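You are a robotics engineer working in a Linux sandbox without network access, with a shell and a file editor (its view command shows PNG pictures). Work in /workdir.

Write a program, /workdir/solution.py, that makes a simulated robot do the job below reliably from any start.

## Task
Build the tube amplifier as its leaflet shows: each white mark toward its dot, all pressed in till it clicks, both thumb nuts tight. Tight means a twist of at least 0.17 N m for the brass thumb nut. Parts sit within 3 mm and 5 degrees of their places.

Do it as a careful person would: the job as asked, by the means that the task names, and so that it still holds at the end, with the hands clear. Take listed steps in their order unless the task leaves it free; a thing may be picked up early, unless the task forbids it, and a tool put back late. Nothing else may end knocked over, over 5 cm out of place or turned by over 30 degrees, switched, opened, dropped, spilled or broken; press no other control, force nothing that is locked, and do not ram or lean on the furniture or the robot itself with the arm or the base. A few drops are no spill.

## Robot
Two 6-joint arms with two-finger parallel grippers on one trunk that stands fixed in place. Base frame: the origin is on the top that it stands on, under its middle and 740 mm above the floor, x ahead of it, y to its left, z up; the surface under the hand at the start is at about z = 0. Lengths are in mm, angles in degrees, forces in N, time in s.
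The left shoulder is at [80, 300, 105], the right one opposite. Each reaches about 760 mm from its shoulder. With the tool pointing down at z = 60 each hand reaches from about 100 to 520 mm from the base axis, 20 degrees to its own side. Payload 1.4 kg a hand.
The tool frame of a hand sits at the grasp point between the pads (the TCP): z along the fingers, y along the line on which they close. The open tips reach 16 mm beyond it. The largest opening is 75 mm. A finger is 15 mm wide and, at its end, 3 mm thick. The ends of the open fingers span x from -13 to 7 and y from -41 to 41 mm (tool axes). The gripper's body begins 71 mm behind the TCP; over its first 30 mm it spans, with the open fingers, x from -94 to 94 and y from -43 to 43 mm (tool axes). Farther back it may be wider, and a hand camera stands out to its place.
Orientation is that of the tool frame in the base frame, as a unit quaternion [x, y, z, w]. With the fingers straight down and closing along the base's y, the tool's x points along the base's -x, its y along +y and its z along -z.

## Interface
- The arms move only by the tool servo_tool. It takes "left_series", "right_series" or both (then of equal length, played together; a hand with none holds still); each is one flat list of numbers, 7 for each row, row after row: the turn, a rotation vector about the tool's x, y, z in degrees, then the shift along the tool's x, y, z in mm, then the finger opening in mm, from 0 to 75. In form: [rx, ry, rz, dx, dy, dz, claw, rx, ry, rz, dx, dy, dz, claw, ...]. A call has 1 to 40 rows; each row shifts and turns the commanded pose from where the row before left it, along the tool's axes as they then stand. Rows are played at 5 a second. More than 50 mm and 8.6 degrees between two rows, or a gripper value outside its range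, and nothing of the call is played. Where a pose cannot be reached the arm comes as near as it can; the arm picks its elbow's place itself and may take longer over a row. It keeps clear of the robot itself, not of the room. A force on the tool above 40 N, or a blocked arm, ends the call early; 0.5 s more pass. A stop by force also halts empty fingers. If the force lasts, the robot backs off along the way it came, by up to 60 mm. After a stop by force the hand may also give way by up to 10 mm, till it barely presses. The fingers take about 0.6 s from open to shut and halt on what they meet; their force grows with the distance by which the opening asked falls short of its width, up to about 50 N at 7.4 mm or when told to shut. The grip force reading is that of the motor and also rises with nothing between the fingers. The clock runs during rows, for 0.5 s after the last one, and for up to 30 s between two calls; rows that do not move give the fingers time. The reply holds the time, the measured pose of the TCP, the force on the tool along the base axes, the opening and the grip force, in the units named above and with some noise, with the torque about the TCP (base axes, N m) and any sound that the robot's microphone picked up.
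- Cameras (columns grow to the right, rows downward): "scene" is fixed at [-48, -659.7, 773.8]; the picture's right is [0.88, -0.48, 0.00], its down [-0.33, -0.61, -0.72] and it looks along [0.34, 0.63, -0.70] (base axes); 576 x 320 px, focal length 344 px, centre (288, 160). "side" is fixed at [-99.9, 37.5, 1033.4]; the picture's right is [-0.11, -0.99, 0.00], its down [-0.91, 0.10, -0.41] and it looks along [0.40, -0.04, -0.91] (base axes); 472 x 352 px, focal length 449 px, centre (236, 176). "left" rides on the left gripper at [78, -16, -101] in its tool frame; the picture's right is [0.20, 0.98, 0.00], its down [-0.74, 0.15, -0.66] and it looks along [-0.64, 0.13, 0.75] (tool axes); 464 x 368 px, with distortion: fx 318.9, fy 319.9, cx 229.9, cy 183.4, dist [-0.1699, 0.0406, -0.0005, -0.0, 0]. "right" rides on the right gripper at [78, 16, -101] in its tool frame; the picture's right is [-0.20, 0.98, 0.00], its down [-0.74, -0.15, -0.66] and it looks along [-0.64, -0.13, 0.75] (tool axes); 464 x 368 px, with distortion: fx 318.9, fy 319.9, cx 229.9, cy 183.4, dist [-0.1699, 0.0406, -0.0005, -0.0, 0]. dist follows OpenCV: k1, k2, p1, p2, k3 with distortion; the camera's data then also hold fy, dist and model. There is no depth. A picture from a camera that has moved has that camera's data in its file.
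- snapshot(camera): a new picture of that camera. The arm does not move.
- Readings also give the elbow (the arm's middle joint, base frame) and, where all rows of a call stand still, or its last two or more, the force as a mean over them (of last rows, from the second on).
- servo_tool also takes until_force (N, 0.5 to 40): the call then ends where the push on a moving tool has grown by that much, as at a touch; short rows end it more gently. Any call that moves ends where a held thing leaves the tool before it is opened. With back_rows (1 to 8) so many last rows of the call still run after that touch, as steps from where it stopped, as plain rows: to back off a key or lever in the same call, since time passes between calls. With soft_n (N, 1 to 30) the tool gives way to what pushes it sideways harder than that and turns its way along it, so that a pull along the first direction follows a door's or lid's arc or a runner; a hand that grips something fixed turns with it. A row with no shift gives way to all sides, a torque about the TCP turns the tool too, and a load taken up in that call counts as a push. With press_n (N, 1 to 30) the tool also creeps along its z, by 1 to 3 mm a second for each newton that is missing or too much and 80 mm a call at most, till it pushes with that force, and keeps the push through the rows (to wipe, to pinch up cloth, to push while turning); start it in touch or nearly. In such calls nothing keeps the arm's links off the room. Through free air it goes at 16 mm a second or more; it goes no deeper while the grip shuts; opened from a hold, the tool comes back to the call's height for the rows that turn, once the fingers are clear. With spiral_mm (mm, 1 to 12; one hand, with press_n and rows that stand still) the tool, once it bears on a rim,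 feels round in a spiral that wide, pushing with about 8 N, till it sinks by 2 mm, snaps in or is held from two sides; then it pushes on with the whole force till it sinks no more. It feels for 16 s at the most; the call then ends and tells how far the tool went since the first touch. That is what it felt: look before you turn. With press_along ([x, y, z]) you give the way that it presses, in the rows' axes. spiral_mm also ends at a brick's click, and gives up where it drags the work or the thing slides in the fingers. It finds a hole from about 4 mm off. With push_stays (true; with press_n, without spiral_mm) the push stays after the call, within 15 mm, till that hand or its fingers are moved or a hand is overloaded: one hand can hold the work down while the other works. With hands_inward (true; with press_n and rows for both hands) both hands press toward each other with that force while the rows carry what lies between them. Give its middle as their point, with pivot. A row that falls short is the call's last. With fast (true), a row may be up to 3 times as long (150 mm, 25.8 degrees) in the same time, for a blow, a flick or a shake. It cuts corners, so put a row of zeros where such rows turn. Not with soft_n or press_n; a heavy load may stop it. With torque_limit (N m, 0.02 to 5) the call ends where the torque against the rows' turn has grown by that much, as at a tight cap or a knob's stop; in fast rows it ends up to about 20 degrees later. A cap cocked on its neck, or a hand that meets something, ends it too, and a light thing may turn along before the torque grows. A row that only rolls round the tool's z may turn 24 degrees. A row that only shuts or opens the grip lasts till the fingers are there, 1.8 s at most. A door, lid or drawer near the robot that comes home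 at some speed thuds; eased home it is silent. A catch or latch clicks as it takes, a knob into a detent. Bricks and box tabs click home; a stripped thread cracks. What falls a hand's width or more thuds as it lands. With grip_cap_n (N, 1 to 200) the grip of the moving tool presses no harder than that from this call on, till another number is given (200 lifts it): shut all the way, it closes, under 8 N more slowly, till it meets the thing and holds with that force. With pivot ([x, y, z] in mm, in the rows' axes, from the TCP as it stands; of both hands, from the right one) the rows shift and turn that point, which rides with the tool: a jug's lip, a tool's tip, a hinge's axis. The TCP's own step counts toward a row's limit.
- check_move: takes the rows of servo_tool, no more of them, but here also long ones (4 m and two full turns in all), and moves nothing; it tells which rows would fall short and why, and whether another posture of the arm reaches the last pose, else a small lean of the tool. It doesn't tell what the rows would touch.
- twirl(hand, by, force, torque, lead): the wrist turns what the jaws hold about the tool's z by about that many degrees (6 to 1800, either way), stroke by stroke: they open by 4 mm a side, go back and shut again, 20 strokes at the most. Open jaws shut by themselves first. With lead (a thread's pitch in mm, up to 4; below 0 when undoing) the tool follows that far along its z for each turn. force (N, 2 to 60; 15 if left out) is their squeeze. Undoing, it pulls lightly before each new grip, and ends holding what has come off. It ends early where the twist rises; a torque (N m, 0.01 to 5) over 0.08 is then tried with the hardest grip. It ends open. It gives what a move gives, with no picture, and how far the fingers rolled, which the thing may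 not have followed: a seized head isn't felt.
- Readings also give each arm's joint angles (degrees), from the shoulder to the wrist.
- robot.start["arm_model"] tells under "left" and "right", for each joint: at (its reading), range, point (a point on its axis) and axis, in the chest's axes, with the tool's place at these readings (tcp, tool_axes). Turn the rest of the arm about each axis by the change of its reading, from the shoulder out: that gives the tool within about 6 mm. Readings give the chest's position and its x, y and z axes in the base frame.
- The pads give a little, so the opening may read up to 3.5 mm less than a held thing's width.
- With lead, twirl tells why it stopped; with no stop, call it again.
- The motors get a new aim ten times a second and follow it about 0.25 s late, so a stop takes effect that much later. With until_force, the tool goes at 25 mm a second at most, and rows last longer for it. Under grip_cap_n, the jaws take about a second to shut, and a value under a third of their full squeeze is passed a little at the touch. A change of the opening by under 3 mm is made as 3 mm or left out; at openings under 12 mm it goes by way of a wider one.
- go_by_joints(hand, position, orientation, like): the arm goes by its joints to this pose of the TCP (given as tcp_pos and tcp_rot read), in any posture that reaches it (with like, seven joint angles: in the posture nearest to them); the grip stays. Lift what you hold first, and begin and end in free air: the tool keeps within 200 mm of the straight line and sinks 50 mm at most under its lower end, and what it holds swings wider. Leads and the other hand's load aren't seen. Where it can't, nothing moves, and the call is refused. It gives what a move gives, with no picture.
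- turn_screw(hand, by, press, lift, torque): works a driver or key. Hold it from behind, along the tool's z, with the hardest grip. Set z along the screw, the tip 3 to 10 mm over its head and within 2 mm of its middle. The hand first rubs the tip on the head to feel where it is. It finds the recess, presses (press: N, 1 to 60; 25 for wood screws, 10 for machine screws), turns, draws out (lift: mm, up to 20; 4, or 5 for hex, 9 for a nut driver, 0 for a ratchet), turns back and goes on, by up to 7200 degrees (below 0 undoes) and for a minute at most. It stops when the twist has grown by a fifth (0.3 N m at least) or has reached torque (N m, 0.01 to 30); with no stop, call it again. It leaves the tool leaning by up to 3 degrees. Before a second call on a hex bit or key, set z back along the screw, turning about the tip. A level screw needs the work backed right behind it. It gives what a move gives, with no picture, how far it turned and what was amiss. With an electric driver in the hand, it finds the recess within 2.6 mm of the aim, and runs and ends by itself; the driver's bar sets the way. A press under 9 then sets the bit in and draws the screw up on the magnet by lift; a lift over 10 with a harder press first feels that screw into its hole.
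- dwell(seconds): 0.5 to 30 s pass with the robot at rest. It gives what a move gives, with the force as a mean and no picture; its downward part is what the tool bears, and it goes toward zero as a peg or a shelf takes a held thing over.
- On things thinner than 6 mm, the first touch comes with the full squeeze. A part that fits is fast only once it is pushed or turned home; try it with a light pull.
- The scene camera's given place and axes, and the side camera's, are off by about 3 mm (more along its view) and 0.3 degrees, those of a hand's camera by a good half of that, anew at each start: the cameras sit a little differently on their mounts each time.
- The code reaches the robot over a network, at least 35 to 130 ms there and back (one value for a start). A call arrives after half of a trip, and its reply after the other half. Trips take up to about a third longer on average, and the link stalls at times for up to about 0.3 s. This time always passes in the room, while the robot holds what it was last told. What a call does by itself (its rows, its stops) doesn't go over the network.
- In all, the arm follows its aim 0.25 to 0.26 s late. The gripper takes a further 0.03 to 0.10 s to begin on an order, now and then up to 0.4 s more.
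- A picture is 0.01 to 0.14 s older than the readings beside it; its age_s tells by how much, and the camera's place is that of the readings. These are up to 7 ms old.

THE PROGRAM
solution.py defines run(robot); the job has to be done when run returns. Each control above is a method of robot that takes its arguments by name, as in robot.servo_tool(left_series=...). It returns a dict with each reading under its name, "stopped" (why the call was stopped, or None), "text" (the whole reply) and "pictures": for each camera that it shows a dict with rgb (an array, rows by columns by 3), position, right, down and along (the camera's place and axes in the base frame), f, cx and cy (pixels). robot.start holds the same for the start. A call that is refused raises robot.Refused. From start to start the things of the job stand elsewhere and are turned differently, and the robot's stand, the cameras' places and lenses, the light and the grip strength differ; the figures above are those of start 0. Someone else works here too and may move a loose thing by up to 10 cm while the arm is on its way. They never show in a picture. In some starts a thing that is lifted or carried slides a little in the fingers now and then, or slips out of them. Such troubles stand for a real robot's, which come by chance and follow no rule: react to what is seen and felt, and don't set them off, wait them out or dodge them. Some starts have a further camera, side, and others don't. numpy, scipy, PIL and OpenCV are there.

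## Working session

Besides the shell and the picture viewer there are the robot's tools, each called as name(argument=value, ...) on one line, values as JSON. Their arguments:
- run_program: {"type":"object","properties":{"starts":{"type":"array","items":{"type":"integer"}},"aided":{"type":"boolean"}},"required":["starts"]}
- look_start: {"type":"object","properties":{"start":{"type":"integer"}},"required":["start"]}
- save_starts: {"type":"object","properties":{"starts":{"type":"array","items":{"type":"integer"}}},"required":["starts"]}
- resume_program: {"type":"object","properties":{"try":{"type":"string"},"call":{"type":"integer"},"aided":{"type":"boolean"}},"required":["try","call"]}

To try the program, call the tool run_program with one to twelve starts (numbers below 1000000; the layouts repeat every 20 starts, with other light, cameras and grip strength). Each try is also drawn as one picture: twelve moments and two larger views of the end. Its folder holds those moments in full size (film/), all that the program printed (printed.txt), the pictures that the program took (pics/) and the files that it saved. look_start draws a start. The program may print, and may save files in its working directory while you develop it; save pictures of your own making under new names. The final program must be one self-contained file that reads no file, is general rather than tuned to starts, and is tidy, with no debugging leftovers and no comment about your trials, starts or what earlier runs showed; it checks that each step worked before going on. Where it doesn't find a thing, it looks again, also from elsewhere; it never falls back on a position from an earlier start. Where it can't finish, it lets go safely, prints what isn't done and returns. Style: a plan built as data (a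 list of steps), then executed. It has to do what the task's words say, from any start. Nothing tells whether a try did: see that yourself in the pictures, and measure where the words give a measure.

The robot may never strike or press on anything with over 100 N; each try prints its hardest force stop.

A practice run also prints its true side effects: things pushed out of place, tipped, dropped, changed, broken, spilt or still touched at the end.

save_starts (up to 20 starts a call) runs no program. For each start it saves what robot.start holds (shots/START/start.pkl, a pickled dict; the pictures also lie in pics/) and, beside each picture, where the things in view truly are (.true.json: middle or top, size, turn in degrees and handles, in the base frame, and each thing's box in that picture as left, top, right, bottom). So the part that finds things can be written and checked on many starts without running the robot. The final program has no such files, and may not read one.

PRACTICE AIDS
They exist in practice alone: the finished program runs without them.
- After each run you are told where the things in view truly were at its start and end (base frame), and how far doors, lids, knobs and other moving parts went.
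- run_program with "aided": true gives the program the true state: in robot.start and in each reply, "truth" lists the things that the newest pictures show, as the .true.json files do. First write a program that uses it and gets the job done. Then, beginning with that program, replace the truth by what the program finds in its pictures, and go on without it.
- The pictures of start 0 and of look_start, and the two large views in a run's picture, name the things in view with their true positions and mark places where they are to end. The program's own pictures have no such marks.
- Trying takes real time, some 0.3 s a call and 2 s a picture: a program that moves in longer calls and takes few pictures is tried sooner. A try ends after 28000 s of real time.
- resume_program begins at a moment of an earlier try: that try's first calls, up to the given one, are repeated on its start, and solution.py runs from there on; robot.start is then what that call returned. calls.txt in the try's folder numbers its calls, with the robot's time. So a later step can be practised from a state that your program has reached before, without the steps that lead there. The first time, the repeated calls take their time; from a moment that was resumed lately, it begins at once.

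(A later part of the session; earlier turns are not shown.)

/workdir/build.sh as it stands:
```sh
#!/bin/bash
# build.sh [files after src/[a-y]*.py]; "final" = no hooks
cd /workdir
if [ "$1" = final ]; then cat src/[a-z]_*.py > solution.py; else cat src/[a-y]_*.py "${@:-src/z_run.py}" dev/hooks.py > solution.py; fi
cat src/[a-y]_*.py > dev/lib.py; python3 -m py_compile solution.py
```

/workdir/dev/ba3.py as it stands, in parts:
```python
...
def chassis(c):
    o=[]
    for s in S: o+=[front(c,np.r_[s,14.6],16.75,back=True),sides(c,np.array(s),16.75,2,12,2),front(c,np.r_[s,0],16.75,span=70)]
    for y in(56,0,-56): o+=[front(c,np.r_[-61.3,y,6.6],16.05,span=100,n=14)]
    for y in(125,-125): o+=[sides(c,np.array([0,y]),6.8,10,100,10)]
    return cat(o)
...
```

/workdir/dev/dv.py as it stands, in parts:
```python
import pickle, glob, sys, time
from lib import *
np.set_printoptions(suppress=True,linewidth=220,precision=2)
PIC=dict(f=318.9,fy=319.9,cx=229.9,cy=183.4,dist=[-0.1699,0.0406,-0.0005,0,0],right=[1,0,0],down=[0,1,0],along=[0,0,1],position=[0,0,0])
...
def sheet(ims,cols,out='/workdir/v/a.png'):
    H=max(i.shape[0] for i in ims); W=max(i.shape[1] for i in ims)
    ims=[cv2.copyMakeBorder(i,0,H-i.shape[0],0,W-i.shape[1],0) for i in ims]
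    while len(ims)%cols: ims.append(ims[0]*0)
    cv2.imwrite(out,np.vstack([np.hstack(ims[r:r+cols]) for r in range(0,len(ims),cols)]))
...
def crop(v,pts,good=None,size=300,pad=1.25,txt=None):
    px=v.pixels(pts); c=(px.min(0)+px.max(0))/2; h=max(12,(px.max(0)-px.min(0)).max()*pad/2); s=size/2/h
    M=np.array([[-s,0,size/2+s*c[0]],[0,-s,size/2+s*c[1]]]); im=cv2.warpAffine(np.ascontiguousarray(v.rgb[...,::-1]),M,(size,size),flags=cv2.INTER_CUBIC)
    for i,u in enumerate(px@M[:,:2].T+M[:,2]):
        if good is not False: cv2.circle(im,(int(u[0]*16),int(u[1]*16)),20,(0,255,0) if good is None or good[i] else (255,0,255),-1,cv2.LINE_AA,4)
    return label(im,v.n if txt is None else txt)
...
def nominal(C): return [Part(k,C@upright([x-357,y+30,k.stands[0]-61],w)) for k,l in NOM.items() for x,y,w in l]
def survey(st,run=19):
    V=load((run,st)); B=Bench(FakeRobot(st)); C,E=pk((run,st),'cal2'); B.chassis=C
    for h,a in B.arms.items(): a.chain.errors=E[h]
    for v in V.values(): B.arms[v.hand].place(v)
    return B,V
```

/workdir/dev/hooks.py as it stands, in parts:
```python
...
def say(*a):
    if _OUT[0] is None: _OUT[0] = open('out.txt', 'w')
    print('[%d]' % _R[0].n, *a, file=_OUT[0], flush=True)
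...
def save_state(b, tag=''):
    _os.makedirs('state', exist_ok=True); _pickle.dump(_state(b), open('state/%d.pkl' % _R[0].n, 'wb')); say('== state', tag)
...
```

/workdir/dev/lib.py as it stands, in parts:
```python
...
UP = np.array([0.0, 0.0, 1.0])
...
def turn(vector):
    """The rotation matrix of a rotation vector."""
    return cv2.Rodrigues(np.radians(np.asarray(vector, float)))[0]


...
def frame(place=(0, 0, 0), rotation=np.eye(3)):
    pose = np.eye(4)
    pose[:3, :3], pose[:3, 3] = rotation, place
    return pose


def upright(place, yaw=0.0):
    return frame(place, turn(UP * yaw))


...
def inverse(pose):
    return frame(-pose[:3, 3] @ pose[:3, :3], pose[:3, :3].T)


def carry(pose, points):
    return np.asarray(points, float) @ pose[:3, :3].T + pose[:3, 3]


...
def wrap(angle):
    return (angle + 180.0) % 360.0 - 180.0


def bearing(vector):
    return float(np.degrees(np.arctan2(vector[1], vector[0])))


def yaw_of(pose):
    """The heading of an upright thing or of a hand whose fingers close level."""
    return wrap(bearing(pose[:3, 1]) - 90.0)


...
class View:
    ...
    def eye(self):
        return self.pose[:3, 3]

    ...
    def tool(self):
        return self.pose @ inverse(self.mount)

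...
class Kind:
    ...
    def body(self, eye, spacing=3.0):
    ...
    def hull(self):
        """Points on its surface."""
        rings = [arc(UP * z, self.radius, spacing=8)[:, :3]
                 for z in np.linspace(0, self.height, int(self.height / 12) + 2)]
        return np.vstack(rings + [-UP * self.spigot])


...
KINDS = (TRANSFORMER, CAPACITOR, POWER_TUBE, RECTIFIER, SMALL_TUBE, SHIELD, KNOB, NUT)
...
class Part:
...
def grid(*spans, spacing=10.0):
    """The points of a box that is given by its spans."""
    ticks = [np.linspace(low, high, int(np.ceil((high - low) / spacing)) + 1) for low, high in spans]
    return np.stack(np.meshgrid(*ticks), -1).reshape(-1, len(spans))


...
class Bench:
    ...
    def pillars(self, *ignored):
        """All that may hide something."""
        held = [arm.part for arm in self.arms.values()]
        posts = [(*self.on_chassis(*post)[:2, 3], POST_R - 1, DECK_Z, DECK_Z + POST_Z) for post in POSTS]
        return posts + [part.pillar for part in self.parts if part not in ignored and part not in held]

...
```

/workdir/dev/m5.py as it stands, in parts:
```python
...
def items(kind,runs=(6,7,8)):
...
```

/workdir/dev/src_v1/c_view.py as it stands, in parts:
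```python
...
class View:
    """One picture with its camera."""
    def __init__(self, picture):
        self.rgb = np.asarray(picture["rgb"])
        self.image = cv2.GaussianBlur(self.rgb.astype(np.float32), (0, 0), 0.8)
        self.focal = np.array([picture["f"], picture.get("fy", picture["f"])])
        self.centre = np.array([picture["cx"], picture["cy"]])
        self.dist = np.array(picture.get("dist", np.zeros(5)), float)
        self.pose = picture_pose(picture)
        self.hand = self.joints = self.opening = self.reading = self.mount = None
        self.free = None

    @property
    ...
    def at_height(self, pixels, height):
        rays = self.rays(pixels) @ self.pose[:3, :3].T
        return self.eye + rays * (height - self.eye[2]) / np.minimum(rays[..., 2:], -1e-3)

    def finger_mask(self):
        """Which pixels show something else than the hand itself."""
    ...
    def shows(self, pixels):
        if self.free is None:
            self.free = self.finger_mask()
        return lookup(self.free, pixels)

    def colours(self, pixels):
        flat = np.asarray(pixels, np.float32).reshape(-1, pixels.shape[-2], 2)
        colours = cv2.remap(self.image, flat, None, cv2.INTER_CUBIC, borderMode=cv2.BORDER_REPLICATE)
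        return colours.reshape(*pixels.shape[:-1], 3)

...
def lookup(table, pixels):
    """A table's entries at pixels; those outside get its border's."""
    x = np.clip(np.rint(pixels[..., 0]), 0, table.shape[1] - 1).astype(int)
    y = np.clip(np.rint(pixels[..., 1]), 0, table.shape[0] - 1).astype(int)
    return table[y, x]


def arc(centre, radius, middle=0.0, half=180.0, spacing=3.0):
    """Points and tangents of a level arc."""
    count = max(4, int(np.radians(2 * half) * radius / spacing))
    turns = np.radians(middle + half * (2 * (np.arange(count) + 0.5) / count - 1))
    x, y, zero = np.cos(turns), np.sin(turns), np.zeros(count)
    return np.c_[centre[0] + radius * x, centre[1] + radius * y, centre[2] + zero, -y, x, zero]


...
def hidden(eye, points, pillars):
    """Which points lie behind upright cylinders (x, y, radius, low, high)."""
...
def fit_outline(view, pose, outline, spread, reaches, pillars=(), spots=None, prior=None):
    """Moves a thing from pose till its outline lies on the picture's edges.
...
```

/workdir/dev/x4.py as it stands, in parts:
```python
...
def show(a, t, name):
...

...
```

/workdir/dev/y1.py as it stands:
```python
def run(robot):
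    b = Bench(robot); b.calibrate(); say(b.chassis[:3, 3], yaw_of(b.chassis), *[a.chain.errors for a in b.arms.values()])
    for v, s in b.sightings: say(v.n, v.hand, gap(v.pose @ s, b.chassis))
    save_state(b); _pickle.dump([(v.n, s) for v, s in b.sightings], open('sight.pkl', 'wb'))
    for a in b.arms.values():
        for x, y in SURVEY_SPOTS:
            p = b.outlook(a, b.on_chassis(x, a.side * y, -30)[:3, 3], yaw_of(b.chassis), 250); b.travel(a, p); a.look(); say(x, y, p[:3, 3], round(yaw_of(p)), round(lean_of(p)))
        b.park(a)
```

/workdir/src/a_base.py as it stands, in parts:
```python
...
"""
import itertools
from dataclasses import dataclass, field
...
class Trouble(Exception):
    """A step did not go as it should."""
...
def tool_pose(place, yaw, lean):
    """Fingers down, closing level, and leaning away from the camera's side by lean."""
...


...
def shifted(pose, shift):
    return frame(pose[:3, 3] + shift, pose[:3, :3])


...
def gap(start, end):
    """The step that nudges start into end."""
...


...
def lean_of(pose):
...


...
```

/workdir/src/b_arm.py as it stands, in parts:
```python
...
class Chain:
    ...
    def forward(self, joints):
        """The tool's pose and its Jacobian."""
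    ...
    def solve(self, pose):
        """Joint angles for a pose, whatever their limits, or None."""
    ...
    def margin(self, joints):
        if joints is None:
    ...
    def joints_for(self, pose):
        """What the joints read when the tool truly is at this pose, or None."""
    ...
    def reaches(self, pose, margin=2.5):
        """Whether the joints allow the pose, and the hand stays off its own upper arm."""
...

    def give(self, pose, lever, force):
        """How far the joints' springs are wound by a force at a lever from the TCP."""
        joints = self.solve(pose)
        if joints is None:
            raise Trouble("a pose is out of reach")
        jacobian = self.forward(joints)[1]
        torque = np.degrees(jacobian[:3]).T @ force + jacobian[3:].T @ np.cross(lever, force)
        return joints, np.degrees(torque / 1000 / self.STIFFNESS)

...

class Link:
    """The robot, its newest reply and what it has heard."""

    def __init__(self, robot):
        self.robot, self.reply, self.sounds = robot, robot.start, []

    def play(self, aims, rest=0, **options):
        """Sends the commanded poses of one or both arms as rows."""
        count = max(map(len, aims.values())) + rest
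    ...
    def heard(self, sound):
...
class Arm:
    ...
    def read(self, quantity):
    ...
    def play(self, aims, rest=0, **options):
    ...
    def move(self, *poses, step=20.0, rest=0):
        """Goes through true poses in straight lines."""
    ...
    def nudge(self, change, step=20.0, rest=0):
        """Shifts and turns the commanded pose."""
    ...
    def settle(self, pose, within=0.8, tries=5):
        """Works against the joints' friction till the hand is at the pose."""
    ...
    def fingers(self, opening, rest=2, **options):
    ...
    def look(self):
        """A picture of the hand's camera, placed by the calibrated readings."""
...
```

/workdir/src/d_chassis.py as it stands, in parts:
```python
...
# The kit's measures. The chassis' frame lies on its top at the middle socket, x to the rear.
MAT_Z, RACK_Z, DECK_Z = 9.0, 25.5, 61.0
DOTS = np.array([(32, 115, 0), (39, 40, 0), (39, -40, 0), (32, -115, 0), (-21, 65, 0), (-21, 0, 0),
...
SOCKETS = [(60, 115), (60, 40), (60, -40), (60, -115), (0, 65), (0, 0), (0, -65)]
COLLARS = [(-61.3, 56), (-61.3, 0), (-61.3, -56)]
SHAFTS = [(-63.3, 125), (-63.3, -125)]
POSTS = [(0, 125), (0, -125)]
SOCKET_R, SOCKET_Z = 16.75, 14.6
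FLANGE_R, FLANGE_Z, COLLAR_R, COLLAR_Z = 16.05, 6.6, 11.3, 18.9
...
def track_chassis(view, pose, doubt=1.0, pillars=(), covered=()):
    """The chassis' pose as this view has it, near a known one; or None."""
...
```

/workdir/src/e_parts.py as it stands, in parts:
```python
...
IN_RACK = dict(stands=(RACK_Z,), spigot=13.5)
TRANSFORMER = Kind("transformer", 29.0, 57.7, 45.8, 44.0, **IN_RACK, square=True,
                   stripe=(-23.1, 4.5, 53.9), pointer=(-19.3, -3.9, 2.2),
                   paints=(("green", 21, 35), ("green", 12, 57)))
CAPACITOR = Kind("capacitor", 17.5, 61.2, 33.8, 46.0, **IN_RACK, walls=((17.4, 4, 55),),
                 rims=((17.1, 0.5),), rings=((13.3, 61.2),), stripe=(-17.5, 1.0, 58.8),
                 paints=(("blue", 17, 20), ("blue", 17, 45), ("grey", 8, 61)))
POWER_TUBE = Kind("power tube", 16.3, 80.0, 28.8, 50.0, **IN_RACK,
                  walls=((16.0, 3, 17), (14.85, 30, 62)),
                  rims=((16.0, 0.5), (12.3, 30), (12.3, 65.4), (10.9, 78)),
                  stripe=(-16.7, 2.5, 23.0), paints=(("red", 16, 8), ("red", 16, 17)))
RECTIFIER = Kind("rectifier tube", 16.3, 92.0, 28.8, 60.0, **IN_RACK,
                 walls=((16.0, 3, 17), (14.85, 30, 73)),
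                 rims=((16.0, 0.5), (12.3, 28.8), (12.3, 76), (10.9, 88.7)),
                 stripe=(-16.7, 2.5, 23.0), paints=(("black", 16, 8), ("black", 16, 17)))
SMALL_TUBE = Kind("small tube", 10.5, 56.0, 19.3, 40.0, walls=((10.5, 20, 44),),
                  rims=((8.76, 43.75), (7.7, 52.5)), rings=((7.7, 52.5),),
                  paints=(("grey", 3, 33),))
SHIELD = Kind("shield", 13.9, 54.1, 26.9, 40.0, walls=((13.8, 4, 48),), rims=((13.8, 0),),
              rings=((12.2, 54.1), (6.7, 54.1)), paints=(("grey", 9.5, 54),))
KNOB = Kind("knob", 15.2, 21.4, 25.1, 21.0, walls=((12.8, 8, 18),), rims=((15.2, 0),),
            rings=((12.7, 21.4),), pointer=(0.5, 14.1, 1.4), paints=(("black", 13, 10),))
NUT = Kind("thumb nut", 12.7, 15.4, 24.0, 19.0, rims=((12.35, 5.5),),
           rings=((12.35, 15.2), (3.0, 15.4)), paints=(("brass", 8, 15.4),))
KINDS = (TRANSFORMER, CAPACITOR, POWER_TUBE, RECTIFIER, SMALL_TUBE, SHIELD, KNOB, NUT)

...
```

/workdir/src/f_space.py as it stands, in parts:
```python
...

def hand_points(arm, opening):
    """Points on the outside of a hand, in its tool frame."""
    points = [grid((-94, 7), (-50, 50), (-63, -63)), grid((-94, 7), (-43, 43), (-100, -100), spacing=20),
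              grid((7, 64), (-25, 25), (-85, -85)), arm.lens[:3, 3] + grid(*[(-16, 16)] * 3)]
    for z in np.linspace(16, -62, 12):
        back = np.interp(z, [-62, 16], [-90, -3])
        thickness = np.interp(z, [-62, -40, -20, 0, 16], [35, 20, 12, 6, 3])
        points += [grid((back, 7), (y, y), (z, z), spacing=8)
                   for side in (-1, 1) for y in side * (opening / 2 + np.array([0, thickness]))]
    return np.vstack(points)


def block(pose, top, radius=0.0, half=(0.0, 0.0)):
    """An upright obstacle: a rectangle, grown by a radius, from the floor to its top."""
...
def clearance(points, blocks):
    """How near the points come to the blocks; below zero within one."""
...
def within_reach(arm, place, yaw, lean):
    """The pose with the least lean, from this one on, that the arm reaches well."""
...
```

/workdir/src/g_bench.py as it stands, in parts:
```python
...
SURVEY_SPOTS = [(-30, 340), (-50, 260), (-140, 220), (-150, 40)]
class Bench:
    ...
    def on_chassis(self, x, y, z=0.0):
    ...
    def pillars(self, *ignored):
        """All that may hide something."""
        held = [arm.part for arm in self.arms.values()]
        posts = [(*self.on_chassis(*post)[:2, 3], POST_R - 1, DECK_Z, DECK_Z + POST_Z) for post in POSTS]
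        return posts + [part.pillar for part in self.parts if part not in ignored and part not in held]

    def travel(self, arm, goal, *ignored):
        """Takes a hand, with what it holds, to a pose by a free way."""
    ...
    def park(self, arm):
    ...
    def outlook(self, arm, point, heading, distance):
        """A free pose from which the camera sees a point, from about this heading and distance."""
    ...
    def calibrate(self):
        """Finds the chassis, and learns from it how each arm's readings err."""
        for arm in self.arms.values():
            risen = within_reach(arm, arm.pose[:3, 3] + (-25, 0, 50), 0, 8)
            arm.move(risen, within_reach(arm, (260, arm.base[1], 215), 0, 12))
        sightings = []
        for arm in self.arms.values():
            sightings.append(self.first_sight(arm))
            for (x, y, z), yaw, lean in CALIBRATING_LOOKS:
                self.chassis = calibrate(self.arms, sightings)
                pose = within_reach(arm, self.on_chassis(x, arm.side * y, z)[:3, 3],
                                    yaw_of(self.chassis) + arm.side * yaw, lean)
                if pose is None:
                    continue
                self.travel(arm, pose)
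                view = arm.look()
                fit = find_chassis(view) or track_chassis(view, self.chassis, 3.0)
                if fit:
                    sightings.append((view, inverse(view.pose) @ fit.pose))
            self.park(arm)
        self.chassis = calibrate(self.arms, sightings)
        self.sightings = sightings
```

```bash
cd /workdir; cat > src/e_search.py <<'E'
# ---------------------------------------------------------------- finding parts in a picture

# Colours as ranges of hue, saturation and value.
PAINTS = {"green": ((70, 175), (0.17, 1), (0, 1)), "blue": ((200, 255), (0.33, 1), (0, 1)),
          "red": ((-18, 18), (0.6, 1), (0, 1)), "brass": ((28, 60), (0.55, 1), (0, 1)),
          "black": ((-60, 300), (0, 1), (0, 0.26)), "grey": ((-60, 300), (0, 0.36), (0, 1))}


def paint_map(view, paint):
    hsv = cv2.cvtColor(view.image / 255, cv2.COLOR_RGB2HSV)
    hsv[..., 0] = (hsv[..., 0] + 60) % 360 - 60
    low, high = np.array(PAINTS[paint]).T
    return ((hsv >= low) & (hsv <= high)).all(2)


def edge_maps(view):
    """For eight directions, how clearly an edge runs that way near each pixel."""
    dx, dy = (cv2.Sobel(view.image, -1, *order) / 8 for order in ((1, 0), (0, 1)))
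    level, maps = 1.5 + 0.03 * view.image.mean(2), []
    for angle in np.radians(np.arange(8) * 22.5):
        across = np.linalg.norm(dy * np.cos(angle) - dx * np.sin(angle), axis=2)
        along = np.linalg.norm(dx * np.cos(angle) + dy * np.sin(angle), axis=2)
        clear = np.clip((across - 1.2 * along) / level - 0.3, 0, 1)
        maps.append(cv2.dilate(clear.astype(np.float32), np.ones((3, 3), np.uint8)))
    return np.stack(maps, -1)


def facing(view, places, points):
    """Points, given for an eye toward -x, turned toward the camera at each of the places."""
    away = (places - view.eye)[:, :2] @ [1, 1j]
    flat = (away / np.abs(away))[:, None] * (points[:, :2] @ [1, 1j])
    return places[:, None] + np.stack([flat.real, flat.imag, 0 * flat.real + points[:, 2]], -1)


def painted(view, kind, places):
    """At which of the places the kind's colours show."""
    fits = np.ones(len(places), bool)
    for paint, radius, height in kind.paints:
        pixels = view.pixels(facing(view, places, arc(UP * height, radius, 180, 60, radius / 3)[:, :3]))
        seen = view.shows(pixels)
        fits &= (lookup(paint_map(view, paint), pixels) & seen).sum(1) > 0.45 * seen.sum(1)
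    return fits


def likely_poses(view, kind, centre, reach, pillars, count):
    """The upright poses near a centre at which the kind's body best matches the picture."""
    maps, found = view.kept(edge_maps), []
    for height in kind.stands:
        places = grid(*[(middle - reach, middle + reach) for middle in centre[:2]], (height, height),
                      spacing=2.5)
        places = places[view.shows(view.pixels(places + UP * kind.height / 2))]
        places = places[painted(view, kind, places)]
        for yaw in range(0, 90 if kind.square else 1, 9) if len(places) else ():
            spin = turn(UP * yaw)
            shape = kind.body(spin.T @ [-180, 0, 200], 5.0)
            points = facing(view, places, shape[:, :3] @ spin.T)
            pixels = view.pixels(points)
            along = view.pixels(facing(view, places, (shape[:, :3] + shape[:, 3:] / 2) @ spin.T)) - pixels
            ways = np.rint(np.angle(along @ [1, 1j]) * 8 / np.pi).astype(int) % 8
            seen = view.shows(pixels) & ~hidden(view.eye, points, pillars)
            match = np.take_along_axis(lookup(maps, pixels), ways[..., None], -1)[..., 0]
            scores = (match * seen).sum(1) / (seen.sum(1) + 0.3 * (~seen).sum(1))
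            found += [(scores[i], places[i], bearing(places[i] - view.eye) + yaw)
                      for i in np.argsort(-scores)[:300] if scores[i] > 0.4]
    poses = []
    for _, place, yaw in sorted(found, key=lambda entry: -entry[0]):
        if len(poses) < count and all(np.linalg.norm(place - pose[:3, 3]) > 7 for pose in poses):
            poses.append(upright(place, yaw))
    return poses


def turn_to_mark(view, kind, pose, pillars=()):
    """The pose turned so that the white mark lies where the picture shows one; or None."""
    lines = []
    if kind.stripe:
        x, low, high = kind.stripe
        lines.append(np.linspace((x, 0, low + 3), (x, 0, high - 3), 8))
    if kind.pointer:
        start, end, _ = kind.pointer
        lines.append(np.linspace((start + 3, 0, kind.height), (end - 2, 0, kind.height), 5))
    best, found = 0.25, None
    for yaw in range(0, 360, 90 if kind.square else 3):
        turned = pose @ upright((0, 0, 0), yaw)
        front = carry(inverse(turned), view.eye)
        contrasts = []
        for line in lines:
            if line[0, 2] < kind.height and front[0] > 2 * line[0, 0] - 0.3 * abs(front[1]):
                continue
            points = carry(turned, [line + (0, aside, 0) for aside in (0, -4.5, 4.5)])
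            pixels = view.pixels(points)
            white = view.colours(pixels).min(2) + 12
            seen = (view.shows(pixels) & ~hidden(view.eye, points, pillars)).all(0)
            if seen.sum() >= 3:
                contrasts.append(np.percentile((1 - white[1:].max(0) / white[0])[seen], 30))
        if contrasts and max(contrasts) > best:
            best, found = max(contrasts), turned
    return found


def examine(view, kind, pose, pillars=()):
    """The part that stands near this pose, as the picture has it; or None."""
    spread = [4, 4, 1.5, 0.3, 0.3, 6]
    fit = fit_outline(view, pose, kind.body, spread, (4, 3, 2), pillars)
    turned = turn_to_mark(view, kind, fit.pose, pillars) if kind.marked else None
    if turned is not None:
        prior = frame(pose[:3, 3], turn(UP * yaw_of(turned)))
        fit = fit_outline(view, turned, kind.outline, spread, (3, 2), pillars, prior=prior)
    whole = len(kind.body(carry(inverse(fit.pose), view.eye)))
    merit = fit.support * min(1.0, fit.count / (0.6 * whole)) - 0.1 * (kind.marked and turned is None)
    if merit < 0.55 or not painted(view, kind, fit.pose[None, :3, 3])[0]:
        return None
    return Part(kind, fit.pose, merit, turned is not None)


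def search(view, kind, centre, reach, pillars=(), count=6):
    """The parts of a kind that show near a centre, the surest first."""
    parts = [examine(view, kind, pose, pillars)
             for pose in likely_poses(view, kind, centre, reach, pillars, count)]
    return apart(filter(None, parts))


def apart(parts):
    """The surest of the parts, so that no two stand in one place."""
    kept = []
    for part in sorted(parts, key=lambda part: -part.merit):
        if all(np.linalg.norm((part.place - other.place)[:2]) > 0.7 * (part.kind.radius + other.kind.radius)
               for other in kept):
            kept.append(part)
    return kept


E
python3 - <<'E'
s=open('/workdir/src/c_view.py').read()
s=s.replace("        self.free = None\n","        self.memory = {}\n")
s=s.replace('''        if self.free is None:
            self.free = self.finger_mask()
        return lookup(self.free, pixels)
''','''        return lookup(self.kept(View.finger_mask), pixels)

    def kept(self, function, *arguments):
        """What a function makes of this view, worked out only once."""
        key = (function, *arguments)
        if key not in self.memory:
            self.memory[key] = function(self, *arguments)
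        return self.memory[key]
''')
open('/workdir/src/c_view.py','w').write(s)
s=open('/workdir/src/e_search.py').read()
s=s.replace("lookup(paint_map(view, paint), pixels)","lookup(view.kept(paint_map, paint), pixels)")
open('/workdir/src/e_search.py','w').write(s)
E
./build.sh dev/y1.py; cd dev; cat > t2.py <<'E'
from dv import *
from collections import defaultdict
R=defaultdict(lambda:dict(hit=[],miss=[],false=[],yaw=[],t=0)); bad=[]
for st in (1,2,3,5,9):
    B,V=survey(st); P=nominal(B.chassis); B.parts=P
    for n,v in V.items():
        if n<33: continue
        for k in KINDS:
            t=time.time(); F=search(v,k,v.at_height(np.array([230,120.]),20),230); r=R[k.name]; r['t']+=time.time()-t
            for p in P:
                if p.kind is not k: continue
                pts=carry(p.pose,k.hull()); vis=(v.shows(v.pixels(pts))&~hidden(v.eye,pts,B.pillars(p))).mean()
                m=[f for f in F if np.linalg.norm(f.place-p.place)<8]
                if m:
                    r['hit'].append(m[0].merit); F.remove(m[0])
                    if k.marked: r['yaw'].append(round(wrap(yaw_of(m[0].pose)-yaw_of(p.pose))) if m[0].turned else 999)
                elif vis>.8 and np.linalg.norm(v.eye-p.place)<380: r['miss'].append((st,n)); bad.append(crop(v,carry(p.pose,k.body(carry(inverse(p.pose),v.eye))[:,:3]),False,150,2,'M '+k.name[:5]))
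            for f in F: r['false'].append(round(f.merit,2)); bad.append(crop(v,carry(f.pose,k.body(carry(inverse(f.pose),v.eye))[:,:3]),None,150,2,'%.2f '%f.merit+k.name[:5]))
for k,r in R.items(): print(k,'t %.2f'%(r['t']/40),'hits',len(r['hit']),np.percentile(r['hit'],[0,10,50]),'miss',r['miss'],'false',len(r['false']),sorted(r['false'])[-5:],'yaw',[y for y in r['yaw'] if abs(y)>3])
sheet(bad[:72],12)
E
python3 t2.py
```

```text
transformer t 0.18 hits 20 [0.89 0.93 0.97] miss [] false 1 [0.56] yaw []
capacitor t 0.09 hits 20 [0.81 0.84 0.92] miss [] false 0 [] yaw []
power tube t 0.04 hits 11 [0.85 0.85 0.92] miss [] false 0 [] yaw []
rectifier tube t 0.12 hits 15 [0.87 0.9  0.93] miss [] false 4 [0.56, 0.65, 0.71, 0.76] yaw []
small tube t 0.07 hits 38 [0.63 0.71 0.82] miss [(1, 47), (2, 38), (3, 47), (5, 47), (9, 38), (9, 47)] false 43 [0.76, 0.76, 0.76, 0.83, 0.88] yaw []
shield t 0.10 hits 40 [0.57 0.72 0.88] miss [(1, 36), (2, 38), (3, 47), (5, 38), (5, 47), (9, 36), (9, 38)] false 14 [0.63, 0.63, 0.64, 0.67, 0.68] yaw []
knob t 0.15 hits 30 [0.76 0.84 0.91] miss [] false 22 [0.67, 0.69, 0.69, 0.71, 0.74] yaw [5, 5]
thumb nut t 0.04 hits 25 [0.8  0.88 0.95] miss [] false 3 [0.56, 0.57, 0.63] yaw []
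```

View /workdir/v/a.png

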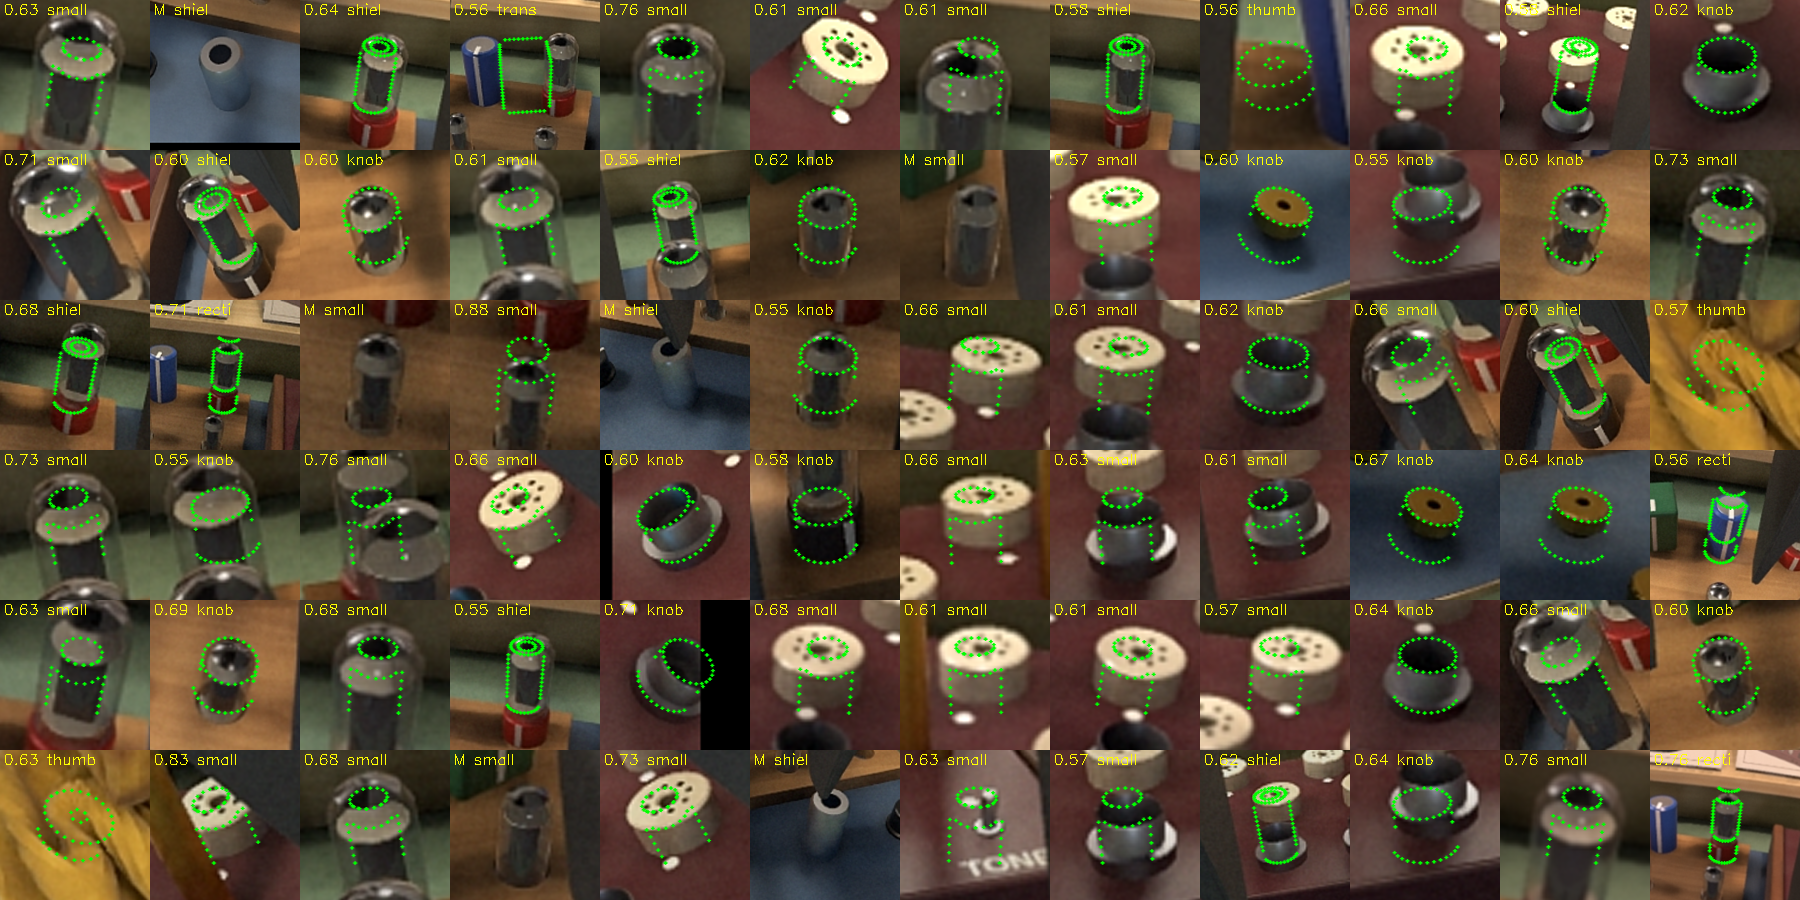

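```bash
cd /workdir; python3 - <<'E'
import re
def sub(f,a,b):
    s=open(f).read(); assert a in s,(f,a); open(f,'w').write(s.replace(a,b))
sub('src/d_chassis.py',"9.0, 25.5, 61.0","9.0, 25.5, 60.2")
sub('src/e_search.py','''"black": ((-60, 300), (0, 1), (0, 0.26)), "grey": ((-60, 300), (0, 0.36), (0, 1))}''','''"black": ((-60, 300), (0, 1), (0, 0.18)), "dark": ((-60, 300), (0, 1), (0, 0.28)),
          "grey": ((-60, 300), (0, 0.36), (0, 1)), "slate": ((-60, 300), (0, 0.4), (0, 0.4))}''')
sub('src/e_search.py','''        places = places[painted(view, kind, places)]
''','''        places = places[~hidden(view.eye, places + UP * 0.7 * kind.height, pillars)]
        places = places[painted(view, kind, places)]
''')
sub('src/e_search.py','''    fits = np.ones(len(places), bool)
    for paint, radius, height in kind.paints:''','''    fits = np.ones(len(places), bool)
    for paint, radius, height in kind.paints if len(places) else ():''')
f='src/e_parts.py'
sub(f,'(("black", 16, 8), ("black", 16, 17))','(("dark", 16, 8), ("dark", 16, 17))')
sub(f,'(("grey", 3, 33),)','(("slate", 3, 33),)')
sub(f,'(("grey", 9.5, 54),)','(("grey", 9.5, 54), ("dark", 2, 54))')
for a,b in (('45.8, 44.0','45.8, 36.0'),('33.8, 46.0','33.8, 38.0'),('28.8, 50.0','28.8, 42.0'),('28.8, 60.0','28.8, 50.0'),('19.3, 40.0','19.3, 35.0'),('26.9, 40.0','26.9, 33.0'),('25.1, 21.0','25.1, 16.0'),('24.0, 19.0','24.0, 13.5')): sub(f,a,b)
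sub(f,'KINDS = (TRANSFORMER, CAPACITOR, POWER_TUBE, RECTIFIER, SMALL_TUBE, SHIELD, KNOB, NUT)','''# How many the kit has of each, the most distinct first.
KIT = {TRANSFORMER: 2, CAPACITOR: 2, POWER_TUBE: 2, RECTIFIER: 1, NUT: 2, KNOB: 2, SHIELD: 3,
       SMALL_TUBE: 3}
KINDS = tuple(KIT)''')
s=open('src/b_arm.py').read()
a=s.index("    def give("); b=s.index("class Link")
s=s[:a]+'''    def wound(self, joints, lever, force):
        """How far a force, at a lever from the TCP, winds the joints' springs."""
        jacobian = self.forward(joints + self.errors[:6])[1]
        torque = np.degrees(jacobian[:3]).T @ force + jacobian[3:].T @ np.cross(lever, force)
        return np.degrees(torque / 1000 / self.STIFFNESS)

    def loaded(self, aim, lever, force):
        """The aim that makes the hand, resting at aim, push with just this force."""
        joints = self.solve(aim)
        if joints is None:
            raise Trouble("a pose is out of reach")
        wound = self.forward(joints + self.wound(joints, lever, force))[0]
        return wound @ inverse(self.forward(joints)[0]) @ aim


'''+s[b:]
open('src/b_arm.py','w').write(s)
f='src/g_bench.py'
sub(f,'''        return posts + [part.pillar''','''        box = [(*self.on_chassis(x, y)[:2, 3], radius, 0, DECK_Z - 2) for x, y, radius in
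               [(0, y, 92) for y in (-78, -26, 26, 78)] + [(x, y, 30) for x in (-64, 60) for y in (-140, 140)]]
        return posts + box + [part.pillar''')
s=open(f).read()
s=s.replace('''        self.sightings = sightings

''','''        self.sightings = sightings

    def loose(self, kind):
        return [part for part in self.parts if part.kind is kind and not part.fitted]

    def lacking(self, kind):
        return KIT[kind] - sum(part.kind is kind for part in self.parts)

    def is_free(self, part):
        """Whether a part could stand here, given all else that is known."""
        probe = part.place[None] + UP * 12
        return clearance(probe, self.blocks(part)[1:]) > 0.6 * part.kind.radius

    def take_stock(self, views, kinds=KINDS):
        """Adds the parts that are still lacking, as far as these views show them."""
        for kind in filter(self.lacking, kinds):
            seen = []
            for view in views:
                centre = view.at_height(view.centre * [1, 0.65], RACK_Z)
                seen += filter(self.is_free, search(view, kind, centre, 240, self.pillars()))
            found = apart(seen)
            sums = [sum(other.merit - 0.45 for other in seen
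                        if np.linalg.norm(other.place - part.place) < 7) for part in found]
            self.parts += [found[i] for i in np.argsort(sums)[::-1][:self.lacking(kind)] if sums[i] > 0.2]

    def survey(self):
        """Looks over the mat for all parts."""
        views = []
        for arm in self.arms.values():
            for x, y in SURVEY_SPOTS:
                point = self.on_chassis(x, arm.side * y, -30)[:3, 3]
                self.travel(arm, self.outlook(arm, point, yaw_of(self.chassis), 250))
                views.append(arm.look())
            self.park(arm)
        self.take_stock(views)
        if not any(map(self.lacking, KINDS)):
            self.floor = MAT_Z

''')
open(f,'w').write(s)
E
cat > src/h_hands.py <<'E'
# ---------------------------------------------------------------- taking and fitting parts

# The point between the pads through which a held part's axis runs.
PAD = np.array([1.0, 0.0, 8.0])


@dataclass(frozen=True)
class Slot:
    """Where a part belongs, in the chassis' frame."""
    kind: Kind
    place: tuple
    seat: float                     # the height of the part when it is home
    entry: float                    # how much higher it stands when it just meets the slot
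    clicks: bool = True

    def __str__(self):
        side = "left" if self.place[1] > 0 else "right" if self.place[1] < 0 else "middle"
        return "%s %s" % (side, self.kind.name)


def grasp_of(kind, yaw, lean):
    """A hand's pose in the frame of the part that it holds."""
    return tool_pose(UP * kind.grip, yaw, lean) @ frame(-PAD)


def squared_up(kind, hold):
    """A part's pose in the hand once the pads have centred it."""
    axis = hold[:3, 2] * [1, 0, 1]
    rotation = turn(np.degrees(np.cross(hold[:3, 2], axis / np.linalg.norm(axis)))) @ hold[:3, :3]
    if kind.square:
        rotation = rotation @ turn(UP * ((bearing(rotation[1]) + 45) % 90 - 45))
    middle = carry(hold, UP * kind.grip) * [1, 0, 1]
    return frame(middle - rotation[:, 2] * kind.grip, rotation)


def fit_held(view, kind, hold, doubt, pillars=()):
    """The fit of a held part; it may have slid and turned between the pads."""
    pose = view.tool @ hold
    across = view.tool[:3, 1]
    axes = np.array([np.cross(across, pose[:3, 2]), across, pose[:3, 2]])
    swing = np.radians(np.cross(np.eye(3), pose[:3, 2] * kind.grip)).T
    spread = [1.5 * doubt, 1.2, 1.5 * doubt, 0.6, 1.5 * doubt, 1.0 if kind.square else 3.0]
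    whiten = np.block([[axes, axes @ swing], [np.zeros((3, 3)), axes]]) / np.array(spread)[:, None]
    return fit_outline(view, pose, kind.outline, whiten, (6, 4, 3, 2), pillars)


class Hands(Bench):
    """Takes parts and fits them."""

    def ease(self, arm, kind, pose, rise, blocks):
        """How awkward it is to hold a part from this pose, and to come and go from above."""
        if not (arm.chain.reaches(shifted(pose, UP * rise), 2.5) and arm.chain.reaches(pose, 4.0)):
            return np.inf
        points = carry(pose, arm.kept_points(min(arm.OPEN, kind.width + 16)))
        room = clearance(points, blocks[1:])
        return np.inf if room < 3 else 0.15 * max(0.0, 16.0 - room) ** 2

    def strain(self, arm, pose, point):
        """How far the wrist is wound by pressing down at a point."""
        joints = arm.chain.joints_for(pose)
        wound = arm.chain.wound(joints, point - pose[:3, 3], -35.0 * UP)
        return np.linalg.norm(wound[3:]) if arm.chain.margin(joints + wound) > 1 else np.inf

    def choose_grasp(self, arm, part, home, rise):
        """The cost, the grasp and the part's pose at home for the easiest way to bring it there."""
        kind, blocks = part.kind, self.blocks(part, *self.beneath(home))
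        start = upright(part.place, yaw_of(part.pose if kind.marked else self.chassis))
        yaws = (-90, 0, 90) if kind.square else range(-90, 91, 10)
        best = (np.inf, None, None)
        for lean in range(6, 43, 4):
            takes, gives = [], []
            for yaw in yaws:
                grasp, aside = grasp_of(kind, yaw, lean), (yaw / 25) ** 2 * (0.3 + bool(kind.stripe))
                takes.append(self.ease(arm, kind, start @ grasp, 35, blocks) + aside / 2)
                gives.append(self.ease(arm, kind, home @ grasp, rise, blocks) + aside / 2)
                if np.isfinite(gives[-1]):
                    gives[-1] += self.strain(arm, home @ grasp, home[:3, 3])
            for (i, take), (j, give) in itertools.product(enumerate(takes), enumerate(gives)):
                if (i == j or not kind.marked) and take + give < best[0]:
                    best = (take + give, inverse(part.pose) @ start @ grasp_of(kind, yaws[i], lean),
                            home @ upright((0, 0, 0), yaws[j] - yaws[i]) @ inverse(start) @ upright(part.place, yaw_of(part.pose)))
        return best

    def beneath(self, pose):
        return [part for part in self.parts if np.linalg.norm((part.place - pose[:3, 3])[:2]) < 5]

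    def sight_part(self, arm, part, reach):
        """Brings a standing part's pose up to date, if it shows within reach of its place."""
        view, pillars = arm.look(), self.pillars(part)
        for seen in search(view, part.kind, part.place, reach, pillars, 4):
            seen.fitted = part.fitted
            if not seen.turned:
                seen.pose = seen.pose @ upright((0, 0, 0), yaw_of(part.pose) - yaw_of(seen.pose))
            part.pose, part.turned = seen.pose, seen.turned or part.turned
            return True
        return False

    def pick(self, arm, part, grasp):
        """Takes a standing part and lifts it clear."""
        kind = part.kind
        arm.claw = min(arm.OPEN, kind.width + 24)

        def over(rise, back=0.0):
            pose = upright(part.place, yaw_of(part.pose)) @ grasp
            place = pose[:3, 3] + UP * rise - turn(UP * yaw_of(pose))[:, 0] * back
            return within_reach(arm, place, yaw_of(pose), lean_of(pose)) if back else frame(place, pose[:3, :3])

        planned = part.pose
        self.travel(arm, next(pose for pose in (over(kind.height - kind.grip + 25, back) for back in (30, 15, 0)) if pose is not None))
        for rise, reach in ((20, 15), (0, 6)):
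            if not self.sight_part(arm, part, reach):
                raise Trouble("the %s is not where it was" % kind.name)
            say('  seen', round(part.merit, 2), gap(planned, part.pose))
            arm.move(over(rise), step=10, rest=1)
        arm.settle(over(0), 1.2, 3)
        arm.fingers(0, 4)
        if abs(arm.opening - kind.width) > 3:
            raise Trouble("the fingers missed the %s" % kind.name)
        arm.part, arm.hold = part, squared_up(kind, inverse(arm.pose) @ part.pose)
        arm.nudge(UP * (kind.spigot + 22), step=6)
        self.sight_held(arm, arm.look())

    def sight_held(self, arm, view):
        """Brings the pose of the part in the hand up to date."""
        kind = arm.part.kind
        if abs(arm.opening - kind.width) > 3:
            raise Trouble("the %s is lost" % kind.name)
        fit = fit_held(view, kind, arm.hold, 1.0)
        say('  held', view.n, round(fit.support, 2), fit.count, gap(arm.hold, inverse(view.tool) @ fit.pose))
        if fit.support > 0.5:
            arm.hold = inverse(view.tool) @ fit.pose

    def sight_chassis(self, view):
        """How the chassis appears displaced in this view."""
        covered = [socket for socket in SOCKETS if self.beneath(self.on_chassis(*socket))]
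        held = [Part(arm.part.kind, view.tool @ arm.hold).pillar for arm in self.arms.values() if arm.part]
        fit = track_chassis(view, self.chassis, 1.0, self.pillars() + held, covered)
        say('  chassis', view.n, fit and (fit.count, round(fit.support, 2), gap(self.chassis, fit.pose)))
        return fit.pose @ inverse(self.chassis) if fit else np.eye(4)

    def insert(self, arm, slot, home):
        """Steers the held part into its slot, till it rests there. Tells where its home truly is."""
        beneath = self.beneath(home)

        def hand_at(rise, offset=(0, 0)):
            return shifted(seen @ home, np.r_[offset, rise]) @ inverse(arm.hold)

        seen = np.eye(4)
        approach = hand_at(slot.entry + 22)
        if not arm.chain.reaches(approach):
            approach = hand_at(slot.entry + 10)
        self.travel(arm, approach)
        for offset in [(0, 0), (0, 0), (1.5, 0), (-1.5, 0), (0, 1.5), (0, -1.5), (3, 0), (-3, 0)]:
            for rise in (6, 3):
                view = arm.look()
                self.sight_held(arm, view)
                seen = self.sight_chassis(view)
                arm.settle(hand_at(slot.entry + rise, offset), 2.0 if rise > 3 else 0.7)
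            say('  hover', gap(arm.pose, hand_at(slot.entry + 3, offset)))
            arm.look()
            arm.nudge(-UP * 12, step=2.5)
            rise = (arm.pose @ arm.hold)[2, 3] - (seen @ home)[2, 3]
            say('  down', round(rise - slot.entry, 1), gap(arm.pose, hand_at(rise)))
            if rise > slot.entry - 4:
                arm.nudge(-UP * 5, step=2.5)
                rise = (arm.pose @ arm.hold)[2, 3] - (seen @ home)[2, 3]
                say('  down', round(rise - slot.entry, 1), gap(arm.pose, hand_at(rise)))
            if rise < slot.entry - 4:
                arm.nudge(-UP * rise, step=4)
                return seen @ home
            arm.look()
            arm.move(hand_at(slot.entry + 6), step=5)
        raise Trouble("the %s does not go in" % slot)

    def press(self, arm, home, forces):
        """Presses straight down, harder and harder till there is a click."""
        rest, lever, last = arm.aim, home[:3, 3] - arm.pose[:3, 3], 0
        self.link.sounds.clear()
        for force in forces:
            arm.play([arm.chain.loaded(rest, lever, -UP * part) for part in np.arange(last + 2, force + 1, 2)], 1)
            last, miss = force, gap(home, arm.pose @ arm.hold)
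            say('  press', force, miss, arm.read('contact_force'), self.link.sounds)
            if self.link.heard("snap") or miss[2] < -8:
                break
        arm.play([arm.chain.loaded(rest, lever, -UP * part) for part in np.linspace(last, 0, 5)[1:]])
        return self.link.heard("snap")

    def let_go(self, arm, pose):
        """Leaves the held part at a pose and draws back."""
        part = arm.part
        arm.fingers(part.kind.width + 14, 3)
        part.pose, arm.part, arm.hold = pose, None, None
        rise = part.kind.height - part.kind.grip + 20
        up = within_reach(arm, arm.pose[:3, 3] + UP * rise, yaw_of(arm.pose), lean_of(arm.pose))
        arm.move(up, step=8, rest=1)

    def fit(self, slot):
        home = self.on_chassis(*slot.place, slot.seat)
        part = min(self.loose(slot.kind), key=lambda part: np.linalg.norm(part.place - home[:3, 3]))
        arm = self.arms["left" if carry(inverse(self.chassis), part.place)[1] > 0 else "right"]
        for other in self.arms.values():
            if other is not arm and abs(other.pose[1, 3] - other.base[1]) > 40:
                self.park(other)
        cost, grasp, goal = self.choose_grasp(arm, part, home, slot.entry + 12)
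        if not np.isfinite(cost):
            raise Trouble("there is no way to hold the %s" % slot)
        say(slot, arm.name, round(cost, 1), 'yaw', round(yaw_of(part.pose @ grasp)), round(yaw_of(goal @ grasp)), 'lean', round(lean_of(grasp)))
        self.pick(arm, part, grasp)
        save_state(self, 'picked')
        seat = self.insert(arm, slot, goal)
        arm.look()
        clicked = self.press(arm, seat, (12, 18, 24, 30, 36) if slot.clicks else (12, 20))
        arm.look()
        self.let_go(arm, goal)
        part.fitted = True
        arm.look()


E
python3 - <<'E'
s=open('/workdir/src/h_hands.py').read()
s=s.replace("arm.kept_points(min(arm.OPEN, kind.width + 16))","hand_points(arm, kind.width + 16)")
open('/workdir/src/h_hands.py','w').write(s)
s=open('/workdir/src/f_space.py').read()
s=s.replace("def hand_points(","@functools.lru_cache(maxsize=64)\ndef hand_points(")
open('/workdir/src/f_space.py','w').write(s)
s=open('/workdir/src/a_base.py').read()
s=s.replace("import itertools","import functools\nimport itertools")
open('/workdir/src/a_base.py','w').write(s)
s=open('/workdir/dev/dv.py').read()
s=s.replace("from lib import *","from lib import *\nimport lib; lib.say=lambda *a:None")
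open('/workdir/dev/dv.py','w').write(s)
E
cat > dev/slots.py <<'E'
SLOTS = ([Slot(TRANSFORMER, SOCKETS[i], SOCKET_Z, 13.5) for i in (0, 3)] + [Slot(CAPACITOR, SOCKETS[i], SOCKET_Z, 13.5) for i in (2, 1)]
  + [Slot(POWER_TUBE, SOCKETS[4], SOCKET_Z, 13.5), Slot(RECTIFIER, SOCKETS[5], SOCKET_Z, 13.5), Slot(POWER_TUBE, SOCKETS[6], SOCKET_Z, 13.5)]
  + [Slot(SMALL_TUBE, COLLARS[i], 0, COLLAR_Z) for i in (2, 0, 1)] + [Slot(SHIELD, COLLARS[i], 6, 50, False) for i in (0, 1, 2)]
  + [Slot(KNOB, SHAFTS[i], 3, 12.3) for i in (1, 0)])
E
./build.sh dev/y1.py; cd dev; cat > t3.py <<'E'
from dv import *
exec(open('slots.py').read())
for st in (1,2,3,5,9):
    B,V=survey(st); B.__class__=Hands; B.chassis[2,3]=DECK_Z; t=time.time(); B.take_stock([v for n,v in V.items() if n>33]); P=nominal(B.chassis)
    print(st,len(B.parts),round(time.time()-t,1),[round(min(np.linalg.norm((p.place-q.place)[:2]) for q in P if q.kind is p.kind),1) for p in B.parts])
B.floor=MAT_Z
for slot in SLOTS+[Slot(NUT,POSTS[1],119,7),Slot(NUT,POSTS[0],119,7)]:
    home=B.on_chassis(*slot.place,slot.seat); part=min(B.loose(slot.kind),key=lambda p:np.linalg.norm(p.place-home[:3,3])); arm=B.arms['left' if part.place[1]>0 else 'right']
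    t=time.time(); cost,g,goal=B.choose_grasp(arm,part,home,slot.entry+12)
    print(slot,arm.name,round(cost,1),g is not None and (round(yaw_of(part.pose@g)),round(yaw_of(goal@g)),round(lean_of(g)),round(B.strain(arm,goal@g,goal[:3,3]),1),[round(clearance(carry(p@g,hand_points(arm,slot.kind.width+16)),B.blocks(part,*B.beneath(home))[1:])) for p in (part.pose,goal)]),round(time.time()-t,1))
    part.pose=home; part.fitted=True
E
python3 t3.py
```

```text
1 16 11.2 [np.float64(1.3), np.float64(2.0), np.float64(2.0), np.float64(1.3), np.float64(1.9), np.float64(1.2), np.float64(0.7), np.float64(0.4), np.float64(1.7), np.float64(1.8), np.float64(1.0), np.float64(1.3), np.float64(1.7), np.float64(1.5), np.float64(2.2), np.float64(2.7)]
2 16 12.0 [np.float64(1.0), np.float64(1.7), np.float64(3.1), np.float64(2.1), np.float64(2.2), np.float64(0.8), np.float64(1.2), np.float64(1.0), np.float64(2.4), np.float64(3.0), np.float64(1.8), np.float64(1.5), np.float64(1.8), np.float64(2.9), np.float64(3.5), np.float64(1.8)]
3 16 11.3 [np.float64(1.7), np.float64(2.7), np.float64(2.7), np.float64(1.4), np.float64(1.0), np.float64(1.0), np.float64(0.7), np.float64(1.8), np.float64(1.2), np.float64(2.0), np.float64(0.7), np.float64(0.5), np.float64(0.4), np.float64(3.2), np.float64(1.6), np.float64(1.3)]
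5 16 10.6 [np.float64(1.4), np.float64(1.5), np.float64(1.1), np.float64(2.3), np.float64(2.0), np.float64(0.7), np.float64(1.3), np.float64(1.6), np.float64(3.4), np.float64(4.0), np.float64(2.3), np.float64(2.1), np.float64(2.3), np.float64(2.0), np.float64(2.8), np.float64(2.8)]
9 17 11.2 [np.float64(0.1), np.float64(1.9), np.float64(3.6), np.float64(1.5), np.float64(1.4), np.float64(0.6), np.float64(1.0), np.float64(0.4), np.float64(1.3), np.float64(0.8), np.float64(2.5), np.float64(2.0), np.float64(0.6), np.float64(1.7), np.float64(2.7), np.float64(3.1), np.float64(1.6)]
left transformer left 7.2 (19, 2, 6, np.float64(4.0), [14, 12]) 0.1
right transformer right 22.7 (24, 2, 10, np.float64(1.6), [7, 9]) 0.1
right capacitor right 4.1 (50, 42, 10, np.float64(0.6), [29, 15]) 0.9
left capacitor left 5.3 (4, 2, 14, np.float64(2.4), [17, 12]) 0.9
left power tube left 11.9 (-60, -48, 18, np.float64(6.2), [18, 14]) 0.8
middle rectifier tube right 3.4 (29, 2, 14, np.float64(2.2), [17, 13]) 0.9
right power tube right 22.1 (87, 92, 14, np.float64(1.5), [22, 11]) 0.8
right small tube right 12.6 (2, -8, 22, np.float64(5.6), [42, 9]) 0.9
left small tube left 12.4 (2, 12, 22, np.float64(5.4), [24, 9]) 0.8
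middle small tube left 14.7 (2, 2, 22, np.float64(5.9), [41, 8]) 0.9
left shield left 10.4 (2, 12, 26, np.float64(7.5), [22, 11]) 0.8
middle shield right 9.9 (12, 2, 22, np.float64(6.1), [35, 11]) 0.9
right shield left 11.6 (22, 2, 26, np.float64(7.9), [36, 11]) 1.1
right knob right 26.6 (-30, -8, 26, np.float64(8.8), [68, 5]) 0.9
left knob left 26.0 (-12, 12, 26, np.float64(8.2), [154, 5]) 0.9
right thumb nut right 2.0 (2, -8, 14, np.float64(2.0), [16, 16]) 0.8
left thumb nut right 17.3 (-18, 32, 34, np.float64(16.9), [38, 16]) 1.5
```

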